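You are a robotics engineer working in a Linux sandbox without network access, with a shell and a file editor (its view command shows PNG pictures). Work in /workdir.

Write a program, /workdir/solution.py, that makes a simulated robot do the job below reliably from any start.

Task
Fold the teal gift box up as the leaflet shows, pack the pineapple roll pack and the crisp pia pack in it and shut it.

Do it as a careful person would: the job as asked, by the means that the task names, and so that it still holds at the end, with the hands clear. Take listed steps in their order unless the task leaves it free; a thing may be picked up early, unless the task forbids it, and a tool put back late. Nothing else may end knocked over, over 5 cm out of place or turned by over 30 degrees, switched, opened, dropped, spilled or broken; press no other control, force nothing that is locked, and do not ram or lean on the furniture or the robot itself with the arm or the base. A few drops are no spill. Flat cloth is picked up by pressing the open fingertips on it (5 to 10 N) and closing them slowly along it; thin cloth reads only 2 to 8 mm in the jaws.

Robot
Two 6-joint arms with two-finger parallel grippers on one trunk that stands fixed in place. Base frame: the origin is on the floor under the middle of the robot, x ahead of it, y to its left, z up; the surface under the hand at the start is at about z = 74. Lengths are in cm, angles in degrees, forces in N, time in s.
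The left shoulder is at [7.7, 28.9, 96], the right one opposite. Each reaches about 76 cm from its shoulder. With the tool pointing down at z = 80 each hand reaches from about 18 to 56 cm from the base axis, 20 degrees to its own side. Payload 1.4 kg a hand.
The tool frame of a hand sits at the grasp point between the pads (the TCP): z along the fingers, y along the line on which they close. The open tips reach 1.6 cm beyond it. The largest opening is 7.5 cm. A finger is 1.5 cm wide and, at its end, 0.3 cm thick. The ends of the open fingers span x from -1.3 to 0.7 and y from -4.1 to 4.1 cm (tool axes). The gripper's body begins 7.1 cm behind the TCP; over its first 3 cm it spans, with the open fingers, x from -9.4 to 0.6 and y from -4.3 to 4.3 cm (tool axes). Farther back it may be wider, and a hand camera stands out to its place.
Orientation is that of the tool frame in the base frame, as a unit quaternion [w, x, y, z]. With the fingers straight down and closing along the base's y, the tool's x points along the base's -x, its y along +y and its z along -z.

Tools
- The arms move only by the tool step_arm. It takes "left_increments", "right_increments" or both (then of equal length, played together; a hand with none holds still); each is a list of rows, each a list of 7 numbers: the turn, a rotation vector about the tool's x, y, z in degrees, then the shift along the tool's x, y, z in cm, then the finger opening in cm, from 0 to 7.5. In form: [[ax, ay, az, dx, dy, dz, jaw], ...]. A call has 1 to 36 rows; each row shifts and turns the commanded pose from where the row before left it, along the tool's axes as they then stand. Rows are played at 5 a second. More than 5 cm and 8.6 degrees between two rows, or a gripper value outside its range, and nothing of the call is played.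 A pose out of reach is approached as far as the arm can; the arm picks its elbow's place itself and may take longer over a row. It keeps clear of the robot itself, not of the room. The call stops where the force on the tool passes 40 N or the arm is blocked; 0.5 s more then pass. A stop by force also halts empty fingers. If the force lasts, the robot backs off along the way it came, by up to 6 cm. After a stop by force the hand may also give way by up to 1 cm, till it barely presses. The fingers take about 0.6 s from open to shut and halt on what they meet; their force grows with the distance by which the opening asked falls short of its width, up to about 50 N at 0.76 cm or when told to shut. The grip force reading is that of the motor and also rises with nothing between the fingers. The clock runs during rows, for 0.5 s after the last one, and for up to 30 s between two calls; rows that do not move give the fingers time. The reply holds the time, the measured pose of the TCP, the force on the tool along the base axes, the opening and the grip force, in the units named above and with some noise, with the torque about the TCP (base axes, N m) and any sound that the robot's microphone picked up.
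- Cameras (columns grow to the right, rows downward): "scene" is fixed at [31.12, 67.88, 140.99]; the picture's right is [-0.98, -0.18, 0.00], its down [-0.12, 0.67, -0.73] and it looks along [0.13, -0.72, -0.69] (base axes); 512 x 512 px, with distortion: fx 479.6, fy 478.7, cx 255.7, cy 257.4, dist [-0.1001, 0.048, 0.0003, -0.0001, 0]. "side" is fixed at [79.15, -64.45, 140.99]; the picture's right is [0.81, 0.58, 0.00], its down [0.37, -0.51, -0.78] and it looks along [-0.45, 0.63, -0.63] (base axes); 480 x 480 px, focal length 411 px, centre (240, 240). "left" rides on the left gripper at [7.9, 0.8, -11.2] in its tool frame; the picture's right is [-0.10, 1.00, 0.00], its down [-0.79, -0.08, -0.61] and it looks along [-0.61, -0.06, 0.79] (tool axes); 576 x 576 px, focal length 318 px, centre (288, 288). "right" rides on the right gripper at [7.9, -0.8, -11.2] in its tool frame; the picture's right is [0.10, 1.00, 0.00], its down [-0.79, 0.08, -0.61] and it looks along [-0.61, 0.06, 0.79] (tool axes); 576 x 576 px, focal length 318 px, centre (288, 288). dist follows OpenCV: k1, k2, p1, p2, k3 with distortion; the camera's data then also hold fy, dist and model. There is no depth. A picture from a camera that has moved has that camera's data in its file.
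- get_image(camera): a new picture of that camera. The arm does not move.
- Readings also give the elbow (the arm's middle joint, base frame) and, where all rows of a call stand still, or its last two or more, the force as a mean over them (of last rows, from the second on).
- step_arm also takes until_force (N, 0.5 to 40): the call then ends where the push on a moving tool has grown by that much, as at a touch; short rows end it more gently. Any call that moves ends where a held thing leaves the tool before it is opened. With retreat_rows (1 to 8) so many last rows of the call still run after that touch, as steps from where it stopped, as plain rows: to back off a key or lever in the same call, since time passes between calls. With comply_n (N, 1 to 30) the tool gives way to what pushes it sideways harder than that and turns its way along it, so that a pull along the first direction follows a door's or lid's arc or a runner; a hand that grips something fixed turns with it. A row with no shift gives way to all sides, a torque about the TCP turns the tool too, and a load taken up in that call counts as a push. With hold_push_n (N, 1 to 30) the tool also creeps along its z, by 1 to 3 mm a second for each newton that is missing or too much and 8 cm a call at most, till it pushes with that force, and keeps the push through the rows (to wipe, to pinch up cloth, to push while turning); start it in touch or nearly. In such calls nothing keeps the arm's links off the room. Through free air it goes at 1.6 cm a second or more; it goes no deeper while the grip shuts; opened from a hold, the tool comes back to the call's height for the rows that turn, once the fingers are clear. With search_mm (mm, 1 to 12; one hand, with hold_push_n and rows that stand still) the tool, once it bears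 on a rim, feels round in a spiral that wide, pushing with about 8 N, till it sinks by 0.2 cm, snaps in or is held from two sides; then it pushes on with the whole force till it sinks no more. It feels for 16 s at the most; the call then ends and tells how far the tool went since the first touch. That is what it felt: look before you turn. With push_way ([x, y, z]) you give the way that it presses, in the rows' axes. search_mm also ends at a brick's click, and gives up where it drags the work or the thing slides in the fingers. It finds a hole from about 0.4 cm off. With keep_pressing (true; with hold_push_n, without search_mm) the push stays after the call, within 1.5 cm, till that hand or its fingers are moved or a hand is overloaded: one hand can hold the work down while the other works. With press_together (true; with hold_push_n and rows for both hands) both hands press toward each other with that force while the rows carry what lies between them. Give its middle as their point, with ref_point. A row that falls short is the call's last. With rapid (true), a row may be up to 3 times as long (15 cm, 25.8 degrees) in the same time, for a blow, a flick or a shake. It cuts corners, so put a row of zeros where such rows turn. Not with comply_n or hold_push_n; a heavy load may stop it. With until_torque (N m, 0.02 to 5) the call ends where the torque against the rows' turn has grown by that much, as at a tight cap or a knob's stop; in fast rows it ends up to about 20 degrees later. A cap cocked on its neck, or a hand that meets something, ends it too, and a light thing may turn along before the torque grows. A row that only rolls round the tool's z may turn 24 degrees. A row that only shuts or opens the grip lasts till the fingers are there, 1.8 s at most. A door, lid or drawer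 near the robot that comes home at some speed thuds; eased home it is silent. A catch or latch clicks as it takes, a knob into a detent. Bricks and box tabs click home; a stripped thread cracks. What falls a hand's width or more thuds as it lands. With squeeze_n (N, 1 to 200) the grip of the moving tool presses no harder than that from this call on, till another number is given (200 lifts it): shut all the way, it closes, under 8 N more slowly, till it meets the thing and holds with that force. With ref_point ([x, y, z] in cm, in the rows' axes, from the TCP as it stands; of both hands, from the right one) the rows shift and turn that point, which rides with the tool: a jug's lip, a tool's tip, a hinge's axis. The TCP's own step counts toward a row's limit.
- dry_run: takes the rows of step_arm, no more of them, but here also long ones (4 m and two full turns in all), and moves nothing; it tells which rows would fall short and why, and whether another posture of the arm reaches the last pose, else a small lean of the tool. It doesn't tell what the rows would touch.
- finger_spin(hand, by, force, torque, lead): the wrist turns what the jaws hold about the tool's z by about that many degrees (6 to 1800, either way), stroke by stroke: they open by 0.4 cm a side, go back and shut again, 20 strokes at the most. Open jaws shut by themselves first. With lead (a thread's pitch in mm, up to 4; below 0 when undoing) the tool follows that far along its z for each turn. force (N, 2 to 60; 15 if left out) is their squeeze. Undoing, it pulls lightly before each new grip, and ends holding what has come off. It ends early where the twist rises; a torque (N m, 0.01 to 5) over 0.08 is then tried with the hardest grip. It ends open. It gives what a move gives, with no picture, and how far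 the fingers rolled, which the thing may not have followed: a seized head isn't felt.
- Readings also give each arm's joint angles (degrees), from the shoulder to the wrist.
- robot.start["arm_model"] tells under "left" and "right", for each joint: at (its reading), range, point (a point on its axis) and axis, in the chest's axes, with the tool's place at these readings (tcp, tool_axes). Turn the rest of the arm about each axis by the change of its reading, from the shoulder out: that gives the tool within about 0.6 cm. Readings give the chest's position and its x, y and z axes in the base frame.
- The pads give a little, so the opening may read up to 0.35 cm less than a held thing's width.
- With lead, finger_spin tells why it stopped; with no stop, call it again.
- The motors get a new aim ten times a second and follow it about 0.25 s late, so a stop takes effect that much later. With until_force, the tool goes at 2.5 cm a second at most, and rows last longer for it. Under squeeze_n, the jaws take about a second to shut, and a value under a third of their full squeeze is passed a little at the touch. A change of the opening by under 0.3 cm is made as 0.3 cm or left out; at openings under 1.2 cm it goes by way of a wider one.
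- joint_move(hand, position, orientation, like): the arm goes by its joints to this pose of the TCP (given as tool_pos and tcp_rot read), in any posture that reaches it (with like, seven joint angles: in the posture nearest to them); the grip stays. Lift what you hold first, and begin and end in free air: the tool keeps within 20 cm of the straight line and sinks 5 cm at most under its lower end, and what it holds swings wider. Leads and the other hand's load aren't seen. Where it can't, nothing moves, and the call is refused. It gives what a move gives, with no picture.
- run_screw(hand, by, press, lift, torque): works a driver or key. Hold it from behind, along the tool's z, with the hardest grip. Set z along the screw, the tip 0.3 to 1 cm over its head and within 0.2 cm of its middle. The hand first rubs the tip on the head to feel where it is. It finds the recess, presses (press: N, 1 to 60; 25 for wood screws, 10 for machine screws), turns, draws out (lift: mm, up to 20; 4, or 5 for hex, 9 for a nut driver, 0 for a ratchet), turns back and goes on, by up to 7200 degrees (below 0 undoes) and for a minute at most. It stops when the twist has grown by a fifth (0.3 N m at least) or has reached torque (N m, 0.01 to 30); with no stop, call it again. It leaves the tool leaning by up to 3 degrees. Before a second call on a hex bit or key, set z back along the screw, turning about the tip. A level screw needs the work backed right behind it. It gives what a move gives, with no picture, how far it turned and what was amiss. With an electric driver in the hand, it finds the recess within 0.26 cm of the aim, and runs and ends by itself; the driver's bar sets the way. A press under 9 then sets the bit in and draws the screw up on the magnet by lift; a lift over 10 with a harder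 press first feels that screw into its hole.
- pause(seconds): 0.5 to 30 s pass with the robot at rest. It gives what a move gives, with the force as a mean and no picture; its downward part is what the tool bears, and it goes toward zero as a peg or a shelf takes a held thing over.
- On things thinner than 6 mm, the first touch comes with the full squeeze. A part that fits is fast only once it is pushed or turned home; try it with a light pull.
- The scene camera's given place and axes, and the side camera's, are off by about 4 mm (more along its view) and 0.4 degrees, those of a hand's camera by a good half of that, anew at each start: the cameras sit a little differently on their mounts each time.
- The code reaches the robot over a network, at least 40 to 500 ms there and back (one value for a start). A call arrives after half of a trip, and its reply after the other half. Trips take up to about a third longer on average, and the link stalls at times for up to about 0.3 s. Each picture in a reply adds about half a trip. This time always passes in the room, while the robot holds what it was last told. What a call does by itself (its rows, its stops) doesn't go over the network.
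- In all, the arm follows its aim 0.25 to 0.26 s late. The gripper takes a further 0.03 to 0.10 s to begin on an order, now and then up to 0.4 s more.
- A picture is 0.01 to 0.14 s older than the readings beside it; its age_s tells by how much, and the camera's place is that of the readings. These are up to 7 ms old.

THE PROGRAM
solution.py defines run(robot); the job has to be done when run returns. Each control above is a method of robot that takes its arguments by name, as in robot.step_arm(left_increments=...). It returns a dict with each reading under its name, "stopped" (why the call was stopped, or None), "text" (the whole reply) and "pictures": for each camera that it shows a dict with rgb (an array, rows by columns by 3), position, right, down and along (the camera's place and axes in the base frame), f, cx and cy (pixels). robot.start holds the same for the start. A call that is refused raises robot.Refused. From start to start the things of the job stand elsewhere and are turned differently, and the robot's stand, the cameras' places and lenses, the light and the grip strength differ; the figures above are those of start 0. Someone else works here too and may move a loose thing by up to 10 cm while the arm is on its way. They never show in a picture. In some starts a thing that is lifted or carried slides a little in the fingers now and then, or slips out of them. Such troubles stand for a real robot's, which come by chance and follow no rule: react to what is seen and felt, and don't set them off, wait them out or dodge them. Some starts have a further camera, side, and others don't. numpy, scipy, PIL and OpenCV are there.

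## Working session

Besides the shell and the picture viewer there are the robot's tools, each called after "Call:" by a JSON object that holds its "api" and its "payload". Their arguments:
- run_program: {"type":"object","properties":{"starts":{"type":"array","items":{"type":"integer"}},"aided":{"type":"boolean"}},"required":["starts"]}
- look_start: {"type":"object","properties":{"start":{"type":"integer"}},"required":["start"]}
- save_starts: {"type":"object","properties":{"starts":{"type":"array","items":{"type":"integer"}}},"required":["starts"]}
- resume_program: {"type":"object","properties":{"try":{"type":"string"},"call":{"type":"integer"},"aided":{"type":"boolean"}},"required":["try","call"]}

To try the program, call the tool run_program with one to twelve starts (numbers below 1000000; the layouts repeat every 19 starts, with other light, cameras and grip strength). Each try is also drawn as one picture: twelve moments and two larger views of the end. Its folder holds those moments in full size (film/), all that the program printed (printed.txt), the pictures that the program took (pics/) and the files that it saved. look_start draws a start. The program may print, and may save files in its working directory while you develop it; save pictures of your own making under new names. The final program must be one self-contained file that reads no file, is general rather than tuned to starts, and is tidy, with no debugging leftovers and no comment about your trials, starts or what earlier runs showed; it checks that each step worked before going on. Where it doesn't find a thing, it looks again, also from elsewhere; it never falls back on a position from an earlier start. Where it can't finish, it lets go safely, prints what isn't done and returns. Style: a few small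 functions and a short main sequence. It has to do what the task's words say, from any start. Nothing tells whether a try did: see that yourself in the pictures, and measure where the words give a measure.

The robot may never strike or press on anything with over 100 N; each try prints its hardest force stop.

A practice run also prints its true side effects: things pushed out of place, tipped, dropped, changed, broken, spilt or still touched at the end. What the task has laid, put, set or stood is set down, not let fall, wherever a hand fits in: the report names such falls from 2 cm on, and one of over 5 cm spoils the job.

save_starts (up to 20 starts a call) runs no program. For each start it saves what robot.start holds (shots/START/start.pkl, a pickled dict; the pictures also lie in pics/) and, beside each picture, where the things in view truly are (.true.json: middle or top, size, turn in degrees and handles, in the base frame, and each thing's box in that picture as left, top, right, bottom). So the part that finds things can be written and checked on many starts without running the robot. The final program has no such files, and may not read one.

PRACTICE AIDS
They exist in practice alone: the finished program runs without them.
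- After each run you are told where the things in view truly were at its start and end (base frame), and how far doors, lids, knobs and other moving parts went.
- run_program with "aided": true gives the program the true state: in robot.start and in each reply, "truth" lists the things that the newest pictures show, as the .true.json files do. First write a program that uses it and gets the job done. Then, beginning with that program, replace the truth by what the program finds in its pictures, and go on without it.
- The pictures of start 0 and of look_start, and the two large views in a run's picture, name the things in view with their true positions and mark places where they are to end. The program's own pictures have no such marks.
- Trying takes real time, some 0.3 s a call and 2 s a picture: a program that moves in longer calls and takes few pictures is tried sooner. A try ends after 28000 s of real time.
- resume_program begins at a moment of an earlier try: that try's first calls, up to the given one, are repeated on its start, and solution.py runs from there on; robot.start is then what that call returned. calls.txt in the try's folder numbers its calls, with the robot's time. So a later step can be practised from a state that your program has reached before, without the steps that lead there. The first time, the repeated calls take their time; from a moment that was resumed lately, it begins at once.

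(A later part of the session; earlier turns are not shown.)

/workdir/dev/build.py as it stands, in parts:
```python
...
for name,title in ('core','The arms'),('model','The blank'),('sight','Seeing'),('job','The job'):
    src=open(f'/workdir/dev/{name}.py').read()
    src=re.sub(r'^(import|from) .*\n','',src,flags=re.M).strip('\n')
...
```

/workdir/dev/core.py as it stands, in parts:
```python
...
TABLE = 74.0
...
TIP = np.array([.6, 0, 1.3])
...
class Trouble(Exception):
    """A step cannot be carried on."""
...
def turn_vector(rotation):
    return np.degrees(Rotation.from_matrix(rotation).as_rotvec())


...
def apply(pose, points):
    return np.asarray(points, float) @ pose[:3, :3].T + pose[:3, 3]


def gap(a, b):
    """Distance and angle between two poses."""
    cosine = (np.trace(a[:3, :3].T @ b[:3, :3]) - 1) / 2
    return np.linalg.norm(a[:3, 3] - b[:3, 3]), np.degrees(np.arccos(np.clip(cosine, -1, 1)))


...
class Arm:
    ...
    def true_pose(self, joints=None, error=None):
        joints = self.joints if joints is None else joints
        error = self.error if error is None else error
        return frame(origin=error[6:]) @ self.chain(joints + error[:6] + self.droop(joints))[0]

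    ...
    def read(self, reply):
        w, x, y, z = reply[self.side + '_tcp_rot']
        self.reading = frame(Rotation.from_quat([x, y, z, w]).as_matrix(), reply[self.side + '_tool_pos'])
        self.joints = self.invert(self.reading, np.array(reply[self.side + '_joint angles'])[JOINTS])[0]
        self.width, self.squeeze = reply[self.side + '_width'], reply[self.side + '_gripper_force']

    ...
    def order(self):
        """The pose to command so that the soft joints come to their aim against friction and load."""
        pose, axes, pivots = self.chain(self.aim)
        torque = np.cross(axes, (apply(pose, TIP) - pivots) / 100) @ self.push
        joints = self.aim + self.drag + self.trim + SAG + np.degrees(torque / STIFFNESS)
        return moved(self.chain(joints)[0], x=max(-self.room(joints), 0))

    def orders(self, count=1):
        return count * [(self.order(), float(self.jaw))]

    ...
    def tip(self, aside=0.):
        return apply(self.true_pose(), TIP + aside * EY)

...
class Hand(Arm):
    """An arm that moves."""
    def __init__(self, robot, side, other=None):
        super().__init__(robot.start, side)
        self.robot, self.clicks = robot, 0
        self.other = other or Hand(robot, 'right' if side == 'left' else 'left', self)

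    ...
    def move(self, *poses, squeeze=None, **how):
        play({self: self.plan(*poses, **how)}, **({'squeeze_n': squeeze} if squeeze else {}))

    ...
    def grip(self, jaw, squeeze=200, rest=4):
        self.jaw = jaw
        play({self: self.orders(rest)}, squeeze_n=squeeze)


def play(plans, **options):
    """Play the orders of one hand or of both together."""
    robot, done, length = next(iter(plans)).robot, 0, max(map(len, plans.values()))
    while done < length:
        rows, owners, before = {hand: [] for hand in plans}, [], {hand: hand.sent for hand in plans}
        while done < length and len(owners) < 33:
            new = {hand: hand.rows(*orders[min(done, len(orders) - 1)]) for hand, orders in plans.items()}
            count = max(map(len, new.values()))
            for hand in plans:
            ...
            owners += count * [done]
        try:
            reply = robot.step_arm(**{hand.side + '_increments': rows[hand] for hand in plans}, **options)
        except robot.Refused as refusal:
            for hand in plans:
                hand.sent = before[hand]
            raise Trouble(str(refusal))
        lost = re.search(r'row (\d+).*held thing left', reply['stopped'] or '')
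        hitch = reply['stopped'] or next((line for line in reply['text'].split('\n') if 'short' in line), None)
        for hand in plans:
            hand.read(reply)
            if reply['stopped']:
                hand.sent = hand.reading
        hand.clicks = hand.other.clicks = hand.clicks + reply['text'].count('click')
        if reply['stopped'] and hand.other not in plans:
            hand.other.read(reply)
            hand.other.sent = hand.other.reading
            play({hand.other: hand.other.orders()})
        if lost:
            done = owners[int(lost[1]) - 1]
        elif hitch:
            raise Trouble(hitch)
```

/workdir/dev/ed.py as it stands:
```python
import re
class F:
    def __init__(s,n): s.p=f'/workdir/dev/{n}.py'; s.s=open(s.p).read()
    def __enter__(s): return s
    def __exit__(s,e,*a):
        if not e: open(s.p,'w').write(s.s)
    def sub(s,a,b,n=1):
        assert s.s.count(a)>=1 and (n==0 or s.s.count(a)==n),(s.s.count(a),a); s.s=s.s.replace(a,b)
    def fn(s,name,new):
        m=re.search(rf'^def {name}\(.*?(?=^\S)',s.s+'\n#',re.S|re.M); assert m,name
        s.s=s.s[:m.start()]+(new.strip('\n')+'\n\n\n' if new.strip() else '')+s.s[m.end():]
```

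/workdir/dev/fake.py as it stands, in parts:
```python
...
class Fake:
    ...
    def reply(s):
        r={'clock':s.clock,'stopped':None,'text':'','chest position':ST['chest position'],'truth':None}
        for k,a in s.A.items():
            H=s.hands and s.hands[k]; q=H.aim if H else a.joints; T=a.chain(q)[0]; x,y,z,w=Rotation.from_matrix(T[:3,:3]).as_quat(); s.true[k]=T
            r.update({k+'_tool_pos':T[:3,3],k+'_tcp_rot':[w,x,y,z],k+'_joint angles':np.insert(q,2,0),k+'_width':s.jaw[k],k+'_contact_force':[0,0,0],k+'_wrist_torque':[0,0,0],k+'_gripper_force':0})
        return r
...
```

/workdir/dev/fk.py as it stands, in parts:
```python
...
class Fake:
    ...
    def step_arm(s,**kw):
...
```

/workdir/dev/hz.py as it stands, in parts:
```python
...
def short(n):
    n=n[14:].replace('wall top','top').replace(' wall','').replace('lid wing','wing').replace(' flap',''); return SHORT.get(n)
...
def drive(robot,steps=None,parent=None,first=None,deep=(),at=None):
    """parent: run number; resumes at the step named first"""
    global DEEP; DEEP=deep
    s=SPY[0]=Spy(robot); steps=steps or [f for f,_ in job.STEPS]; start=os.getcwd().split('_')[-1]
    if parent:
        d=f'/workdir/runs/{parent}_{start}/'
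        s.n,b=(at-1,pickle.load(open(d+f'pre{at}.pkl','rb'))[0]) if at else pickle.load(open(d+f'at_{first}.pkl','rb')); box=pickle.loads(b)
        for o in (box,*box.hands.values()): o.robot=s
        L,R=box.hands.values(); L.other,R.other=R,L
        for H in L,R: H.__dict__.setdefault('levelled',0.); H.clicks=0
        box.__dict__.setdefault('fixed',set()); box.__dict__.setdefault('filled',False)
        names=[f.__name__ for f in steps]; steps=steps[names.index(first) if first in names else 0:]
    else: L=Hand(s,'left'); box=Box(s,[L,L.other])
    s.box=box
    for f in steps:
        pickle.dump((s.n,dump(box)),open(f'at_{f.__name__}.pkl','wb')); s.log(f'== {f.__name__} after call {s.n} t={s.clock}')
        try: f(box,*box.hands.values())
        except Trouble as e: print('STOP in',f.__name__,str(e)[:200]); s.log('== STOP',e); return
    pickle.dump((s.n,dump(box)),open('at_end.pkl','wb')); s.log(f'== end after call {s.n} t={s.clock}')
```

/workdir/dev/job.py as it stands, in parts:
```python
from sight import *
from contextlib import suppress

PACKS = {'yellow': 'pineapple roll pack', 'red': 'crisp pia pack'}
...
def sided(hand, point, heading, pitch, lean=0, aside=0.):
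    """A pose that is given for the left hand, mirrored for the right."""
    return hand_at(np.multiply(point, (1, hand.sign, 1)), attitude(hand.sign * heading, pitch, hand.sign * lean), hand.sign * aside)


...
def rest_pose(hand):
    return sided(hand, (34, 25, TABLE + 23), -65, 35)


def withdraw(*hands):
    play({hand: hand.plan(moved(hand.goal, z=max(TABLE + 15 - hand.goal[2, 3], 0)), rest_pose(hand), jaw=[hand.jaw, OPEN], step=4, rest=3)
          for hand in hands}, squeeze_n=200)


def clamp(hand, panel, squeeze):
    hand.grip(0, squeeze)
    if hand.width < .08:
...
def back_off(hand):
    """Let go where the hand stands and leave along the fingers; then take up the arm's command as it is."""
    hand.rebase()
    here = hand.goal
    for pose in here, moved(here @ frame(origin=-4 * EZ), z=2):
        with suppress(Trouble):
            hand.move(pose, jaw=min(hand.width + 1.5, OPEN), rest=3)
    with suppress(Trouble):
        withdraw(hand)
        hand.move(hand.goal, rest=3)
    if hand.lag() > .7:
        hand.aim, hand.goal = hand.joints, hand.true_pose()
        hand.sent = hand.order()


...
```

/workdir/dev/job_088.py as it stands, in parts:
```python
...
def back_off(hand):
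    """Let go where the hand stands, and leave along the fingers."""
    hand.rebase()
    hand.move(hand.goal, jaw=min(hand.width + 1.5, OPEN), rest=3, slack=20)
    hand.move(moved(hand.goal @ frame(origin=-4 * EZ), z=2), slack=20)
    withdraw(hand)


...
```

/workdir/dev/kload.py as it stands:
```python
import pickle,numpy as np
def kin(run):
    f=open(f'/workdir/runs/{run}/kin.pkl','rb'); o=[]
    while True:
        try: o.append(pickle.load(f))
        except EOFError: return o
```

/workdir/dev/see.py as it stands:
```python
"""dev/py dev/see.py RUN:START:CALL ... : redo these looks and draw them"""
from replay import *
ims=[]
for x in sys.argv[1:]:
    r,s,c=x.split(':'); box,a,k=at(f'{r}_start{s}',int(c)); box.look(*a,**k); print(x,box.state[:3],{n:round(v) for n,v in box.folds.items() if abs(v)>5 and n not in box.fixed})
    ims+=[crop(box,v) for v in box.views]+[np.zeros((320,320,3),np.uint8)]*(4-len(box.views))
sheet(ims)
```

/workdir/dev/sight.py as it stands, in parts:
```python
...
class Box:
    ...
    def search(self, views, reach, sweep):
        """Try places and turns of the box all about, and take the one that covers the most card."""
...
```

```bash
cd /workdir; dev/lg 112 raise_walls | sed -n '/^--- 5/,/^--- 6/p'; dev/ll 112 11 325 345; dev/ll 111 3 292 310
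```

```text
326 twist_wall:340 R at [-6.5 -12.1 3.2] err [-0.5 -0.3 -0.3] w 0.23/30 F [2 -1 -2] gap 0.5
327 twist_wall:341 R at [-6.3 -11.9 3.5] err [-0.3 -0.1 -0.3] w 3.23/0 F [1 0 -2] gap 0.5
#328 twist_wall:342 [40.7 0.2 4.5] d[-0.2 0 0.5] q0.76 F=88 B=83 LFe=1/-13 RFe=-8 LBe=-11 RBe=-10 LI=20 RI=12 LW=15.
332 twist_wall:345 R at [-6.4 -11.8 3.5] err [-0.4 -0.1 -0.2] w 0.23/31 F [0 0 0] gap 0.5
333 twist_wall:346 R at [-8.1 -11.7 2.9] err [-0.7 -0.1 -0.3] w 0.23/31 F [0 -2 4] gap 1.6
334 twist_wall:347 R at [-8.1 -11.7 3] err [-0.7 -0.2 -0.2] w 2.62/0 F [0 0 1] gap 1.6
! #334 twist_wall:347 None ["right hand out of reach, approached as far as the arm can: row 1 (row 1: the arm can't take that pose from this posture; short by 0.0 cm and 3.0 degrees)"]
335 back_off:68 R at [-7.7 -11.8 3.5] err [0.4 0 0.5] w 4.12/0 F [0 1 2] gap 0.4
336 back_off:68 R at [-9 -15.3 6.9] err [0.2 -0.1 0.2] w 5.62/0 F [0 1 -3] gap 1.0
337 withdraw:52 R at [-9.3 -25.1 22.9] err [-0.6 -0.6 -0.1] w 7.50/0 F [-2 1 -3] gap 0.8
338 back_off:71 R at [-9.3 -25.1 22.9] err [-0.6 -0.6 -0.1] w 7.50/0 F [-2 1 -3] gap 0.8
#339 raise_walls:357 [40.5 0.2 4.3] d[-0.2 -0.1 0.3] q0.81 F=72 B=83 LFe=0/-13 RFe=-9 LBe=-12 RBe=-9 LI=19 RI=12 LW=15.
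== fold_ears after call 342 t=541.6
343 hold_lid:370 L at [6.7 14 11.7] err [0 0 0.2] w 5.99/0 F [-5 -2 0] gap 0.5
344 hold_lid:371 L at [7 5.6 12] err [-0.2 0.1 0.6] w 5.99/0 F [-5 0 0] gap 1.0
345 hold_lid:372 L at [7.2 5.1 11.6] err [0 -0.4 0.1] w 5.99/0 F [0 0 2] gap 1.6
292 twist_wall:345 R at [-6.5 -11.9 3.4] err [-0.6 -0.1 -0.2] w 0.26/28 F [2 -2 0] gap 0.5
293 twist_wall:346 R at [-6.5 -11.9 3.3] err [-0.5 -0.1 -0.4] w 3.23/0 F [0 0 -2] gap 0.7
#294 twist_wall:347 [42.5 0 -1.7] d[-0.1 0.1 0.3] q0.75 F=87 B=85 LFe=-12 RFe=-3 LBe=-11 RBe=-11 LI=13 RI=13 LW=14.
298 twist_wall:350 R at [-6 -12.1 3.4] err [-0.5 -0.1 -0.3] w 0.22/33 F [1 0 0] gap 0.7
299 twist_wall:351 R at [-8 -12 2.8] err [-1.1 0 -0.4] w 0.22/32 F [1 -3 5] gap 1.4
300 twist_wall:352 R at [-8 -12 2.9] err [-1.1 0.1 -0.3] w 2.62/0 F [0 0 0] gap 1.5
! #300 twist_wall:352 None ["right hand out of reach, approached as far as the arm can: row 1 (row 1: the arm can't take that pose from this posture; short by 0.0 cm and 4.0 degrees)"]
301 back_off:73 R at [-7.7 -11.9 3.3] err [0.3 0.1 0.4] w 4.13/0 F [1 1 3] gap 0.2
302 back_off:73 R at [-8.6 -15.7 6.8] err [0.2 -0.1 0.1] w 5.63/0 F [0 2 -1] gap 1.1
303 withdraw:57 R at [-8.3 -26.1 22.4] err [-0.6 -0.8 -0.6] w 7.49/0 F [-3 2 -2] gap 1.1
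304 back_off:76 R at [-8.3 -26.1 22.4] err [-0.6 -0.8 -0.6] w 7.49/0 F [-3 2 -2] gap 1.1
#305 raise_walls:362 [41.1 0.7 3.8] d[-0.1 0 -0.2] q0.78 F=72 B=83 LFe=-13 RFe=-4/-8 LBe=-12 RBe=-11 LI=11 RI=13 LW=14.
== fold_ears after call 308 t=537.6
309 hold_lid:375 L at [6.6 14.4 11.2] err [-0.1 0.4 -0.3] w 5.98/0 F [-5 -1 0] gap 0.9
310 hold_lid:376 L at [7.1 6 11.4] err [-0.2 0.5 0] w 5.98/0 F [-4 0 1] gap 0.6
```

```bash
cd /workdir && cat > /tmp/k.py <<'E'
import kload,numpy as np
np.set_printoptions(precision=1,suppress=True,linewidth=200)
from core import *
for r,cs in ('112_start5',(180,181,182,183)),('112_start11',(333,334,335)),('111_start3',(299,300)):
    for k in kload.kin(r):
        if k[0] in cs: print(r,k[0],k[2][-14:],'joints-aim',k[4]-k[3],'drag+trim',k[5]+k[6],k[7], np.abs(k[8][:,:6]).max())
E
dev/py /tmp/k.py
cat > solution.py <<'E'
import sys; sys.path.insert(0,'/workdir/dev')
from job import *
np.set_printoptions(precision=2,suppress=True,linewidth=220)
def run(robot):
    H=Hand(robot,'left'); withdraw(H,H.other)
    def loop():
        for p in sided(H,(50,5,TABLE+8),-80,50),sided(H,(30,10,TABLE+6),0,20),sided(H,(40,40,TABLE+6),0,30),rest_pose(H):
            H.move(p,rest=3); print(H.tip()-apply(H.goal,TIP),turn_vector(H.sent[:3,:3].T@H.reading[:3,:3]),end=' | ')
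        print()
    loop()
    for rows in [[3,-2,4,1,.5,-1,7.5]],[[0,0,0,0,0,0,7.5]]:
        robot.step_arm(left_increments=rows)
        pose=H.order(); x,y,z,w=Rotation.from_matrix(pose[:3,:3]).as_quat()
        r=robot.joint_move(hand='left',position=pose[:3,3].tolist(),orientation=[w,x,y,z],like=np.insert(H.aim,2,0).tolist())
        print(r['text'][:200].replace('\n','; '))
        H.read(r); print(gap(H.reading,pose))
        loop()
E
```

```text
112_start5 180 arry>slide:292 joints-aim [-0.1  0.  -0.9  1.7 -0.7  0.8] drag+trim [-0.4  1.3  1.2 -1.9  0.9 -1.1] [0. 0. 0.] 2.1161180760171274
112_start5 181 arry>slide:292 joints-aim [-0.3 -0.1  0.1 -0.2 -1.1  0.8] drag+trim [-0.4  1.3  2.1 -3.6  1.6 -1.9] [0. 0. 0.] 1.55971395391274
112_start5 182 arry>slide:293 joints-aim [-0.2 -0.  -0.1 -0.4 -1.4  1.5] drag+trim [-0.4  1.3  2.1 -3.6  1.6 -1.9] [0. 0. 0.] 0.0
112_start5 183 ry>back_off:68 joints-aim [-0.5  0.9 -2.2  2.6 -1.3 -0.3] drag+trim [0. 0. 0. 0. 0. 0.] [0. 0. 0.] 3.0993688881715866
112_start11 333 twist_wall:346 joints-aim [-0.3 -0.4  0.2  2.3 -0.6 -0.1] drag+trim [ 0.4  1.   0.9 -0.9  0.7  0.8] [ 0.  0. -3.] 1.5749157519627976
112_start11 334 twist_wall:347 joints-aim [-0.4 -0.6  0.2  2.5 -0.8 -0.2] drag+trim [ 0.4  1.   0.9 -0.9  0.7  0.8] [ 0.  0. -3.] 0.0
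112_start11 335 ls>back_off:68 joints-aim [-1.2  0.7  0.1 -2.3 -2.2 -1.6] drag+trim [0. 0. 0. 0. 0. 0.] [0. 0. 0.] 2.900871653228446
111_start3 299 twist_wall:351 joints-aim [ 0.1  0.1  0.7  1.3 -0.8  0.4] drag+trim [ 0.4  1.   0.9 -0.9  0.7  0.8] [ 0.  0. -3.] 5.031678027410211
111_start3 300 twist_wall:352 joints-aim [ 0.1  0.1  1.   0.3 -0.9  0.8] drag+trim [ 0.4  1.   0.9 -0.9  0.7  0.8] [ 0.  0. -3.] 0.0
```

Call:
{"api": "run_program", "payload": {"starts": [5], "aided": true}}

```text
start 5: the program ran to its end; ended at 48 s after 17 calls; force stops 0; side effects: none; picture: runs/120_start5/film.png
truly, at the start (base frame, cm): teal gift box middle [31.3, 11.2, 74.1], turned -72.0 degrees; pineapple roll pack middle [36.8, 38.0, 74.9], turned 74.0 degrees; teal gift box inside top [31.7, 11.4, 74.3], turned -72.0 degrees; crisp pia pack middle [31.4, -27.5, 74.9], turned -92.0 degrees; teal gift box right front ear middle [26.3, -1.6, 74.1], turned to -0.0 degrees (shut 90.0, open 0.0); teal gift box right wall top middle [36.0, -2.8, 74.1], turned to 0.0 degrees (shut 90.0, open 0.0); teal gift box right outer wall middle [34.9, 0.4, 74.1], turned to -0.0 degrees (shut 90.0, open 0.0); teal gift box right inner wall middle [37.0, -6.0, 74.1], turned to 0.0 degrees (shut 90.0, open 0.0); teal gift box front wall middle [22.9, 8.4, 74.1], turned to 0.0 degrees (shut 90.0, open 0.0); teal gift box left wall top middle [26.7, 25.3, 74.1], turned to 0.0 degrees (shut 90.0, open 0.0); teal gift box left outer wall middle [27.8, 22.1, 74.1], turned to -0.0 degrees (shut 90.0, open 0.0); teal gift box left inner wall middle [25.7, 28.4, 74.1], turned to 0.0 degrees (shut 90.0, open 0.0); teal gift box left back ear middle [36.4, 24.1, 74.1],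 turned to 0.0 degrees (shut 90.0, open 0.0); teal gift box right back ear middle [43.1, 3.9, 74.1], turned to 0.0 degrees (shut 90.0, open 0.0); teal gift box left front ear middle [19.6, 18.5, 74.1], turned to -0.0 degrees (shut 90.0, open 0.0); teal gift box left lid wing middle [45.3, 25.8, 74.1], turned to 0.0 degrees (shut 90.0, open 0.0)
truly, at the end (base frame, cm): teal gift box middle [31.3, 11.2, 74.1], turned -72.0 degrees; pineapple roll pack middle [36.8, 38.0, 74.9], turned 74.0 degrees; teal gift box inside top [31.7, 11.4, 74.3], turned -72.0 degrees; crisp pia pack middle [31.4, -27.5, 74.9], turned -92.0 degrees; teal gift box left back ear middle [36.4, 24.1, 74.1], turned to 0.0 degrees (shut 90.0, open 0.0); teal gift box left outer wall middle [27.8, 22.1, 74.1], turned to -0.0 degrees (shut 90.0, open 0.0); teal gift box left wall top middle [26.7, 25.3, 74.1], turned to 0.0 degrees (shut 90.0, open 0.0); teal gift box left inner wall middle [25.7, 28.4, 74.1], turned to 0.0 degrees (shut 90.0, open 0.0); teal gift box left lid wing middle [45.3, 25.8, 74.1], turned to 0.0 degrees (shut 90.0, open 0.0); teal gift box back wall middle [39.9, 14.1, 74.1], turned to -0.0 degrees (shut 90.0, open 0.0); teal gift box left front ear middle [19.6, 18.5, 74.1], turned to -0.0 degrees (shut 90.0, open 0.0); teal gift box lid middle [48.2, 16.8, 74.1], turned to -0.0 degrees (shut 90.0, open 0.0); teal gift box right inner wall middle [37.0, -6.0, 74.1], turned to 0.0 degrees (shut 90.0, open 0.0); teal gift box front wall middle [22.9, 8.4, 74.1], turned to 0.0 degrees (shut 90.0, open 0.0); teal gift box right wall top middle [36.0, -2.8, 74.1], turned to 0.0 degrees (shut 90.0, open 0.0); teal gift box tuck flap middle [56.2, 19.5, 74.1], turned to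 -0.0 degrees (shut 90.0, open 0.0)
truly, parts that move: teal gift box right front ear turns from 90 (shut) to 0 (open) degrees: -0 at the start, -0 to -0 on the way, -0 at the end; teal gift box right wall top turns from 90 (shut) to 0 (open) degrees: 0 at the start, 0 to 0 on the way, 0 at the end; teal gift box right outer wall turns from 90 (shut) to 0 (open) degrees: -0 at the start, -0 to -0 on the way, -0 at the end; teal gift box right inner wall turns from 90 (shut) to 0 (open) degrees: 0 at the start, 0 to 0 on the way, 0 at the end; teal gift box front wall turns from 90 (shut) to 0 (open) degrees: 0 at the start, 0 to 0 on the way, 0 at the end; teal gift box left wall top turns from 90 (shut) to 0 (open) degrees: 0 at the start, 0 to 0 on the way, 0 at the end; teal gift box left outer wall turns from 90 (shut) to 0 (open) degrees: -0 at the start, -0 to -0 on the way, -0 at the end; teal gift box left inner wall turns from 90 (shut) to 0 (open) degrees: 0 at the start, 0 to 0 on the way, 0 at the end
[-0.15 -0.04  0.26] [-0.36  1.33 -0.27] | [-0.15  0.02 -0.09] [ 0.54  0.28 -0.06] | [0.03 0.33 0.17] [-0.79 -0.29 -0.26] | [-0.04 -0.08  0.14] [ 0.43  1.25 -1.47] | 
clock: 19.1; left_tool_pos: [33.91, 24.76, 99.45]; left_tcp_rot: [0.264, 0.533, 0.785, -0.171]; left_contact_force: [4.5, 1.9, 2.2]; left_wrist_torque: [0.03, 0.01, -0.03]; left_width: 7.5; left_gripper_for
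(np.float64(0.10853329667132965), np.float64(2.100226866204173))
[ 0.11 -0.12  0.31] [-0.6   1.07 -0.25] | [-0.38  0.01 -0.14] [0.56 0.5  0.05] | [-0.1   0.17  0.17] [-0.76 -0.43 -0.15] | [-0.03 -0.08 -0.03] [ 0.02  1.5  -1.5 ] | 
clock: 34.4; left_tool_pos: [33.88, 25.14, 98.43]; left_tcp_rot: [0.254, 0.516, 0.803, -0.157]; left_contact_force: [-0.7, 0.7, -2.7]; left_wrist_torque: [0.07, -0.06, 0.06]; left_width: 7.5; left_gripper_f
(np.float64(1.0709981379056466), np.float64(1.9469481265830884))
[-0.03  0.06  0.09] [-0.53  1.14 -0.29] | [-0.15  0.04  0.03] [0.58 0.39 0.16] | [-0.33 -0.01  0.14] [-0.79  0.04 -0.26] | [-0.03 -0.03  0.04] [ 0.11  1.27 -1.64] |
```

```bash
cd /workdir
cat > /tmp/e.py <<'E'
from ed import *
with F('core') as f:
    f.sub("self.robot, self.clicks = robot, 0","self.robot, self.clicks, self.astray = robot, 0, False")
    f.sub('''        play({self: self.orders(rest)}, squeeze_n=squeeze)
''','''        play({self: self.orders(rest)}, squeeze_n=squeeze)

    def realign(self):
        """A row that falls short shifts the pose from which the rows count. This sets it again, in free air."""
        self.sent = self.order()
        x, y, z, w = Rotation.from_matrix(self.sent[:3, :3]).as_quat()
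        with suppress(self.robot.Refused):
            self.read(self.robot.joint_move(hand=self.side, position=self.sent[:3, 3].tolist(), orientation=[w, x, y, z],
                                            like=np.insert(self.aim, 2, 0).tolist()))
            self.astray = False
''')
    f.sub('''        hitch = reply['stopped'] or next((line for line in reply['text'].split('\\n') if 'short' in line), None)
        for hand in plans:
            hand.read(reply)
''','''        short = re.search(r'short by ([\\d.]+) cm and ([\\d.]+) degrees', reply['text'])
        for hand in plans:
            hand.read(reply)
            hand.astray |= bool(short)
''')
    f.sub('''        elif hitch:
            raise Trouble(hitch)''','''        elif reply['stopped'] or short and (float(short[1]) > .3 or float(short[2]) > 8):
            raise Trouble(reply['stopped'] or f'the arm fell {short[0]}')''')
    f.sub("import re\n","import re\nfrom contextlib import suppress\n")
with F('job') as f:
    f.sub("from contextlib import suppress\n","")
    f.sub('''          for hand in hands}, squeeze_n=200)
''','''          for hand in hands}, squeeze_n=200)
    for hand in hands:
        if hand.astray:
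            hand.realign()
''')
    f.sub('''along the fingers; then take up the arm's command as it is."""''','''along the fingers."""''')
    f.sub('''        withdraw(hand)
        hand.move(hand.goal, rest=3)
    if hand.lag() > .7:
        hand.aim, hand.goal = hand.joints, hand.true_pose()
        hand.sent = hand.order()
''','''        withdraw(hand)
''')
with F('hz') as f:
    f.sub("H.clicks=0","H.clicks=0; H.astray=False")
E
dev/py /tmp/e.py; dev/lg 112 raise_walls 2>/dev/null| awk '/^---/{p=($2=="start5"||$2=="start13")} p'
```

```text
--- start13
== raise_walls @219 t=275.7
#221 twist_wall:328 [36.2 -0.7 -2.3] d[-0. -0.2 -0.3] q0.90 F=24. B=41. LI=13. RI=14. LW=15.
#236 twist_wall:342 [37.9 0.3 -13. ] d[-0.1 -0.1 0. ] q0.88 F=24. B=77. LBe=-12. RBe=-9. LI=13 RI=15. LW=15.
#245 twist_wall:350 [37.2 0.1 -8.8] d[-0. -0.1 0.2] q0.89 F=24 B=80 LBe=-12. RBe=-10. LI=12. RI=14. LW=15.
#258 slide:296 [42.1 -0.2 -0.1] d[-0.2 -0. -0.1] q0.88 F=24 B=82 LBe=-12. RBe=-10 LI=12. RI=14. LW=14.
#263 twist_wall:328 [42.1 -0.2 -0. ] d[-0.2 -0. -0. ] q0.88 F=24. B=82. LBe=-12 RBe=-11. LI=12. RI=14. LW=15.
#278 twist_wall:342 [41.4 0.5 1.3] d[-0.1 -0. 0.3] q0.87 F=86. B=81. LFe=-1/-11 RFe=-6. LBe=-12 RBe=-11. LI=12 RI=14. LW=14.
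#287 twist_wall:350 [41.2 0.8 3.6] d[-0.1 -0. 0.6] q0.87 F=93? B=80 LFe=-1/-11 RFe=-4/-8 LBe=-12. RBe=-11 LI=12. RI=15. LW=14.
== fold_ears @290 t=414.9
#295 lean_lid:364 [40.8 0.8 3.6] d[-0. 0.1 0.6] q0.89 F=93/71 B=78. LFe=-0/-11 RFe=-4 LBe=-13. RBe=-11. LI=12. RI=15 LW=13/4
#307 sweep_ear:398 [40.4 0.7 3.7] d[0. -0. 0.7] q0.85 F=93 B=76. RFe=-4/-8 LBe=-13. RBe=85?/90 LI=12 RI=15. lid=1/5 LW=12/4 RW=-0/74
#320 sweep_ear:398 [42.8 0.7 3.6] d[-0.1 0. -0.4] q0.80 F=93/88 B=81/86 RFe=79?/13 LBe=-12. RBe=85/90 LI=12 RI=15. LW=11/4 RW=-0/74
#329 sweep:424 [42.8 0.5 3.7] d[-0.1 -0.2 -0.3] q0.80 F=93 B=83 LFe=0/-11 RFe=79/13 LBe=-12. RBe=85 LI=12. RI=14. LW=13. RW=0/74
#338 lean_lid:364 [42.7 0.4 3.5] d[-0.1 -0.2 -0.5] q0.84 F=93/88 B=80. LFe=-0/-11 LBe=-13. RBe=85/90 LI=12. RI=14 LW=11/4 RW=0/74
#351 sweep_ear:398 [43.1 0.5 4.6] d[0.3 -0.1 0.6] q0.83 F=73. B=81. RFe=82?/86 LBe=-13. RBe=85/90 LI=12 RI=15. LW=10/4 RW=0/74
#360 sweep:424 [42.8 0.5 3.6] d[0.1 -0.2 0.6] q0.81 F=75 B=80 LFe=-2/-11 RFe=82/86 LBe=-13. RBe=86 LI=12. RI=15. LW=11. RW=1/74
#376 fold_ears:429 [41.9 3.4 3.7] d[-0. -0.3 -0.3] q0.83 F=76 B=81 LFe=-3/-11 RFe=81?/86 LBe=-13. RBe=88? LI=11. RI=15. LW=12. RW=1/74
#390 slide:296 [42.9 0. -0.6] d[0.1 -0.3 0.4] q0.81 F=77 B=87 LFe=-3/-11 RFe=81/86 LBe=-13. RBe=88 LI=12. RI=16. LW=12. RW=1/74
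#406 fold_ears:429 [41.9 3. -2.8] d[0. -0.4 0.2] q0.84 F=77 B=87 LFe=-2/-11 RFe=79?/86 LBe=-13. RBe=89? LI=13. RI=16. LW=12. RW=1/74
#418 slide:296 [41.8 0.2 -0.1] d[0. -0.2 -0.1] q0.82 F=77 B=82 LFe=-2/-11 RFe=79/86 LBe=-13. RBe=89 LI=13. RI=16. LW=13. RW=1/74
#433 fold_ears:429 [41.1 3. -0.4] d[-0.1 -0.3 -0.4] q0.83 F=77 B=82 LFe=-1/-11 RFe=77?/86 LBe=-13. RBe=89? LI=12. RI=15. LW=13. RW=1/74
== STOP could not fold the left ears in
--- start5
== raise_walls @287 t=378.1
#289 twist_wall:328 [35.1 -0.8 1.2] d[-0.2 -0.3 0.2] q0.91 F=22. B=40. LI=13. RI=11. lid=4. LW=14.
#304 twist_wall:342 [36.5 0.3 -7. ] d[-0.3 -0.3 -0. ] q0.90 F=22. B=77. LBe=-11. RBe=-10. LI=13 RI=11. LW=14.
#313 twist_wall:350 [35.5 -0. -3.6] d[-0.3 -0.3 -0.6] q0.86 F=23 B=79 LBe=-11. RBe=-10. LI=13. RI=11. lid=4 LW=14.
#327 slide:296 [41.9 0.1 -0.5] d[-0.4 -0.3 -0.5] q0.87 F=23 B=80 LBe=-11. RBe=-10 LI=13. RI=11. lid=7 LW=14.
#332 twist_wall:328 [41.9 0. -0.5] d[-0.4 -0.4 -0.5] q0.82 F=23. B=80. LBe=-11 RBe=-10. LI=13. RI=11. lid=6. LW=14.
#346 twist_wall:342 [41.2 0.8 0.8] d[-0.2 -0.3 -0.2] q0.83 F=86. B=80. LFe=-9. RFe=-5. LBe=-10 RBe=-11. LI=13 RI=11. lid=6. LW=14.
#355 twist_wall:350 [41.1 1. 2.5] d[-0.3 -0.3 -0.5] q0.84 F=72 B=79 LFe=-11. RFe=-6. LBe=-11. RBe=-11 LI=13. RI=11. lid=6 LW=14.
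== fold_ears @358 t=520.5
#365 lean_lid:364 [41.2 0.8 3. ] d[-0.3 -0.4 0. ] q0.85 F=72. B=80. LFe=-11. RFe=-7 LBe=-11. RBe=-10. LI=13. RI=12 lid=7. LW=13.
#377 sweep_ear:398 [40.2 1.9 -5.2] d[-0.3 -0.3 -0.2] tilt 3.0 q0.90 F=71 B=81/78 LFe=-12 RFe=-6. LBe=-12. RBe=80?/-2 LI=13 RO=4/0 RI=12. lid=7. LW=13/25
#390 sweep_ear:398 [42.7 1.1 6.7] d[-0.3 -0.4 -0.3] q0.85 F=86. B=83. LFe=-11 RFe=80?/-6 LBe=-11. RBe=80 LI=14 RI=12. lid=7. LW=14.
#399 sweep:424 [41.6 0.9 2.1] d[-0.2 -0.4 0.1] q0.84 F=87 B=79 LFe=-11. RFe=80/-6 LBe=-12. RBe=80 LI=13. RI=11. lid=5 LW=14/20
#409 lean_lid:364 [41.6 1.1 1. ] d[-0.3 -0.3 0. ] q0.87 F=88. B=79. LFe=-10. RFe=95 LBe=-12. LI=13. RI=12 lid=6. LW=15/19
#421 sweep_ear:398 [41.4 4.6 -15.8] d[-0.3 -0.4 0.2] q0.86 F=88 B=81. LFe=-11 RFe=95/-6 LBe=-12. RBe=80?/-1 LI=13 RI=12. lid=7. LW=15/50
#430 sweep:424 [43.1 3.4 -7.9] d[-0.3 -0.3 0.1] q0.83 F=87. B=75 LFe=-11. RFe=95/-6 LBe=-12. RBe=80 LI=13. RI=12. lid=5 LW=15/30
#444 slide:296 [41.8 2.3 -15.5] d[-0.3 -0.4 -0.5] q0.84 F=87. B=84 LFe=-11. RFe=-5. LBe=-12 LI=13. RI=12. lid=8 LW=34.
#457 slide:296 [41.7 0.1 0. ] d[-0.2 -0.4 0. ] q0.83 F=87 B=78 LFe=-11. RFe=-5. LBe=-11. LI=13. RI=11. lid=9 LW=17.
#467 lean_lid:364 [41.2 -0. 1.9] d[-0.3 -0.4 -0.1] q0.85 F=87. B=75. LFe=-11. RFe=-6 LBe=-11. LI=13. RI=12 lid=9. LW=16.
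#479 sweep_ear:398 [39.5 5.4 -28.2] d[-0. -0.7 0.8] q0.80 F=86 B=77. LFe=-10 RFe=-6 LBe=-10. RBe=80?/-1 LI=13 RI=11. lid=8. LW=16/51 RW=2/-78
#492 fold_ears:429 [38.5 5.2 -20.2] d[-0.2 -0.4 -0.2] q0.83 F=73. B=80 LFe=-13. RFe=-8 LBe=-11. RBe=82?/-1 LI=11. RI=10. lid=8. LW=31. RW=2/-78
== STOP could not fold the right ears in
```

```bash
cd /workdir && dev/ll 112 5 359 390; echo; dev/ll 112 13 291 320; echo; dev/ll 112 8 300 335 | grep sweep_ear; dev/py dev/see.py 112:5:365 112:5:377 112:13:295 112:13:307
```

```text
359 hold_lid:370 L at [7.5 13.4 10.5] err [0 -0.6 -0.9] w 6.01/0 F [-5 -1 0] gap 1.0
360 hold_lid:371 L at [7.8 5.2 10.8] err [-0.2 -0.3 -0.5] w 6.01/0 F [-4 0 0] gap 0.8
361 hold_lid:372 L at [7.8 5.4 10.1] err [-0.2 -0.1 -1.2] w 6.01/0 F [4 1 -1] gap 1.4
362 clamp:57 L at [7.7 5.5 10.1] err [-0.3 0 -1.2] w 3.34/47 F [4 1 -1] gap 1.5
363 lean_lid:362 L at [7.6 5.5 9.9] err [-0.1 0 -1.3] w 3.34/48 F [3 2 4] gap 1.4
364 lean_lid:363 L at [7.2 5.5 10.1] err [-0.4 0 -1.2] w 3.32/47 F [5 0 1] gap 1.2
#365 lean_lid:364 [41.2 0.8 3] d[-0.3 -0.4 0] q0.85 F=72 B=80 LFe=-11 RFe=-7 LBe=-11 RBe=-10 LI=13 RI=12 lid=7 LW=13.
369 sweep_ear:390 R at [9 -12.3 2.4] err [0 -0.2 -0.2] w 0.00/44 F [0 0 2] gap 1.0
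370 sweep_ear:392 R at [1.8 -9.7 1.9] err [-0.3 -1.5 -0.8] w 0.00/45 F [1 -10 -2] gap 2.8
371 sweep_ear:393 R at [1.6 -8.8 2] err [-0.6 -0.6 -0.7] w 0.00/45 F [-4 -11 -1] gap 4.8
372 sweep_ear:394 R at [3.8 -8.5 1.6] err [0.6 -3.3 -0.6] w 0.00/46 F [-9 -16 4] gap 4.8
373 sweep_ear:395 R at [4 -7.5 1.7] err [0.7 -2.3 -0.5] w 0.00/45 F [-7 -20 4] gap 6.9
374 sweep_ear:395 R at [4.1 -7.3 1.6] err [0.8 -2 -0.6] w 0.00/45 F [-6 -20 5] gap 8.0
376 sweep_ear:397 R at [1.4 -12.1 8.7] err [-0.1 -0.1 -0.3] w 0.00/44 F [-1 1 -2] gap 1.7
#377 sweep_ear:398 [40.2 1.9 -5.2] d[-0.3 -0.3 -0.2] tilt 3.0 q0.90 F=71 B=81/78 LFe=-12 RFe=-6 LBe=-12 RBe=80?/-2 LI=13 RO=4/0 RI=12 lid=7 LW=13/25
381 sweep_ear:390 R at [-8.2 -12.2 1.3] err [0.8 0 0] w 0.00/44 F [-1 -1 3] gap 0.7
382 sweep_ear:391 R at [-7.9 -12.1 1.5] err [1.1 0 0.2] w 0.00/44 F [-1 -2 3] gap 0.4
383 sweep_ear:392 R at [-2.5 -7.7 3.4] err [0.1 0.6 0.5] w 0.00/44 F [-2 -1 2] gap 0.6
384 sweep_ear:393 R at [-2.7 -8.2 2.9] err [-0.1 0.1 0] w 0.00/44 F [0 0 2] gap 0.9
385 sweep_ear:394 R at [-5.3 -4.9 2.1] err [-1.3 0.3 -0.2] w 0.00/44 F [1 0 2] gap 0.9
386 sweep_ear:395 R at [-4.2 -5.1 2.2] err [-0.2 0 -0.1] w 0.00/44 F [-2 0 -2] gap 2.0
387 sweep_ear:395 R at [-4 -5 2.2] err [0 0.1 -0.1] w 0.00/44 F [-2 0 -1] gap 2.1
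389 sweep_ear:397 R at [-1.5 -11.8 8.9] err [0 0.2 -0.1] w 0.00/44 F [0 0 -2] gap 1.3
#390 sweep_ear:398 [42.7 1.1 6.7] d[-0.3 -0.4 -0.3] q0.85 F=86 B=83 LFe=-11 RFe=80?/-6 LBe=-11 RBe=80 LI=14 RI=12 lid=7 LW=14.

291 hold_lid:370 L at [7.4 14.1 11.2] err [0 0.2 -0.2] w 5.98/0 F [-5 -1 0] gap 0.6
292 hold_lid:371 L at [7.7 5.7 11.4] err [-0.2 0.2 0] w 5.98/0 F [-5 1 0] gap 0.6
293 clamp:57 L at [7.8 5.7 11.5] err [0 0.2 0.2] w 0.20/59 F [-5 0 -1] gap 0.6
294 lean_lid:362 L at [7.6 5.5 11.4] err [0 0 0.1] w 0.20/59 F [4 0 5] gap 2.6
#295 lean_lid:364 [40.8 0.8 3.6] d[0 0.1 0.6] q0.89 F=93/71 B=78 LFe=-0/-11 RFe=-4 LBe=-13 RBe=-11 LI=12 RI=15 LW=13/4
299 sweep_ear:390 R at [8.8 -12.1 2.7] err [-0.2 0 0.1] w 0.00/45 F [1 -1 1] gap 1.2
300 sweep_ear:392 R at [1.6 -8 2.6] err [-0.6 0.1 -0.1] w 0.00/45 F [2 -2 -1] gap 1.3
301 sweep_ear:393 R at [1.9 -8.2 2.5] err [-0.3 0 -0.2] w 0.00/45 F [-3 -3 1] gap 1.7
302 sweep_ear:394 R at [3.3 -4.9 2.6] err [-0.1 0.3 0.4] w 0.00/45 F [-5 -2 2] gap 2.1
303 sweep_ear:395 R at [3.9 -5.1 2.7] err [0.5 0.1 0.5] w 0.00/46 F [-5 -2 2] gap 1.2
304 sweep_ear:395 R at [3.7 -5 2.6] err [0.3 0.3 0.4] w 0.00/46 F [-3 -2 3] gap 1.4
306 sweep_ear:397 R at [1.4 -12.1 8.9] err [-0.1 -0.1 -0.1] w 0.00/46 F [0 0 -2] gap 1.4
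#307 sweep_ear:398 [40.4 0.7 3.7] d[0 0 0.7] q0.85 F=93 B=76 RFe=-4/-8 LBe=-13 RBe=85?/90 LI=12 RI=15 lid=1/5 LW=12/4 RW=-0/74
311 sweep_ear:390 R at [-9.5 -12.4 1.2] err [-0.5 -0.2 -0.1] w 0.00/46 F [0 -1 2] gap 0.5
312 sweep_ear:391 R at [-8.4 -12 1.5] err [0.6 0.2 0.2] w 0.00/45 F [-2 -2 2] gap 0.6
313 sweep_ear:392 R at [-4.8 -9.2 2] err [-2.1 -1 -0.9] w 0.00/46 F [-6 -4 2] gap 2.8
314 sweep_ear:393 R at [-4.1 -8.8 2.3] err [-1.5 -0.6 -0.6] w 0.00/44 F [-6 -5 3] gap 4.2
315 sweep_ear:394 R at [-5.3 -4.9 2.3] err [-1.3 0.1 0] w 0.00/46 F [2 -1 -1] gap 0.8
316 sweep_ear:395 R at [-5 -5 2.2] err [-1 0 -0.1] w 0.00/46 F [-6 -1 3] gap 2.0
317 sweep_ear:395 R at [-4.2 -5.1 2.3] err [-0.2 0 0] w 0.00/46 F [-6 -2 2] gap 2.2
319 sweep_ear:397 R at [-1.5 -11.9 9] err [0 0.1 0] w 0.00/45 F [0 1 -3] gap 1.2
#320 sweep_ear:398 [42.8 0.7 3.6] d[-0.1 0 -0.4] q0.80 F=93/88 B=81/86 RFe=79?/13 LBe=-12 RBe=85/90 LI=12 RI=15 LW=11/4 RW=-0/74

313 sweep_ear:390 R at [9.1 -12.3 2.5] err [0.1 -0.2 -0.1] w 0.00/32 F [0 -3 2] gap 1.2
314 sweep_ear:392 R at [1.9 -8.1 2.5] err [-0.3 0.1 -0.2] w 0.00/32 F [3 0 -3] gap 1.3
315 sweep_ear:393 R at [2.6 -8.1 3] err [0.4 0.1 0.3] w 0.00/32 F [-1 -2 -2] gap 2.2
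316 sweep_ear:394 R at [4.1 -4.7 3] err [0.7 0.5 0.8] w 0.00/32 F [-3 -3 2] gap 1.1
317 sweep_ear:395 R at [3.7 -5 2.6] err [0.3 0.3 0.4] w 0.00/32 F [1 0 2] gap 1.3
318 sweep_ear:395 R at [3.4 -5.2 2.1] err [0 0 -0.1] w 0.00/32 F [0 0 2] gap 1.2
320 sweep_ear:397 R at [1.5 -12 8.9] err [0 0 -0.1] w 0.00/32 F [0 0 -2] gap 1.4
#321 sweep_ear:398 [40.4 0.4 2.4] d[-0.1 0 0.4] q0.87 F=72 B=79 LFe=-14 RFe=-9 LBe=-13 RBe=84? LI=10 RI=18 LW=14/4
325 sweep_ear:390 R at [-9.3 -12.4 1] err [-0.3 -0.2 -0.3] w 0.00/32 F [0 -3 1] gap 0.7
326 sweep_ear:391 R at [-8.8 -12.1 1.5] err [0.2 0.1 0.2] w 0.00/32 F [0 -1 -2] gap 1.4
327 sweep_ear:392 R at [-2.2 -8.2 3.2] err [0.4 0.1 0.3] w 0.00/32 F [-3 -3 1] gap 1.0
328 sweep_ear:393 R at [-2.6 -8.3 2.9] err [0 0 0] w 0.00/31 F [0 -2 1] gap 1.7
329 sweep_ear:394 R at [-4.6 -5 2.4] err [-0.6 0.1 0.1] w 0.00/32 F [3 -1 0] gap 0.8
330 sweep_ear:395 R at [-4.2 -5 2.3] err [-0.2 0.1 0] w 0.00/32 F [-2 -2 2] gap 0.6
331 sweep_ear:395 R at [-3.8 -5.2 2.3] err [0.2 -0.1 0] w 0.00/32 F [-1 0 -2] gap 1.3
333 sweep_ear:397 R at [-1.6 -12 9] err [-0.1 0 0] w 0.00/32 F [1 1 -3] gap 1.3
#334 sweep_ear:398 [40.4 0.4 2.2] d[-0.1 0 0.2] q0.84 F=77 B=78 LFe=-14 RFe=79?/85 LBe=-13 RBe=84 LI=10 RI=17 LW=13/4
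112:5:365 [41.16  0.85  3.01] {'front': 72, 'back': 80, 'lid': 7, 'left front ear': -11, 'left back ear': -11, 'left wing': 13, 'left inner': 13, 'right front ear': -7, 'right back ear': -10, 'right inner': 12}
112:5:377 [40.25  1.94 -5.23] {'front': 71, 'back': 81, 'lid': 7, 'left front ear': -12, 'left back ear': -12, 'left wing': 13, 'left inner': 13, 'right front ear': -6, 'right back ear': 80, 'right inner': 12}
112:13:295 [40.77  0.75  3.63] {'front': 93, 'back': 78, 'left back ear': -13, 'left wing': 13, 'left inner': 12, 'right back ear': -11, 'right inner': 15}
112:13:307 [40.45  0.66  3.7 ] {'front': 93, 'back': 76, 'left back ear': -13, 'left wing': 12, 'left inner': 12, 'right back ear': 85, 'right inner': 15}
```

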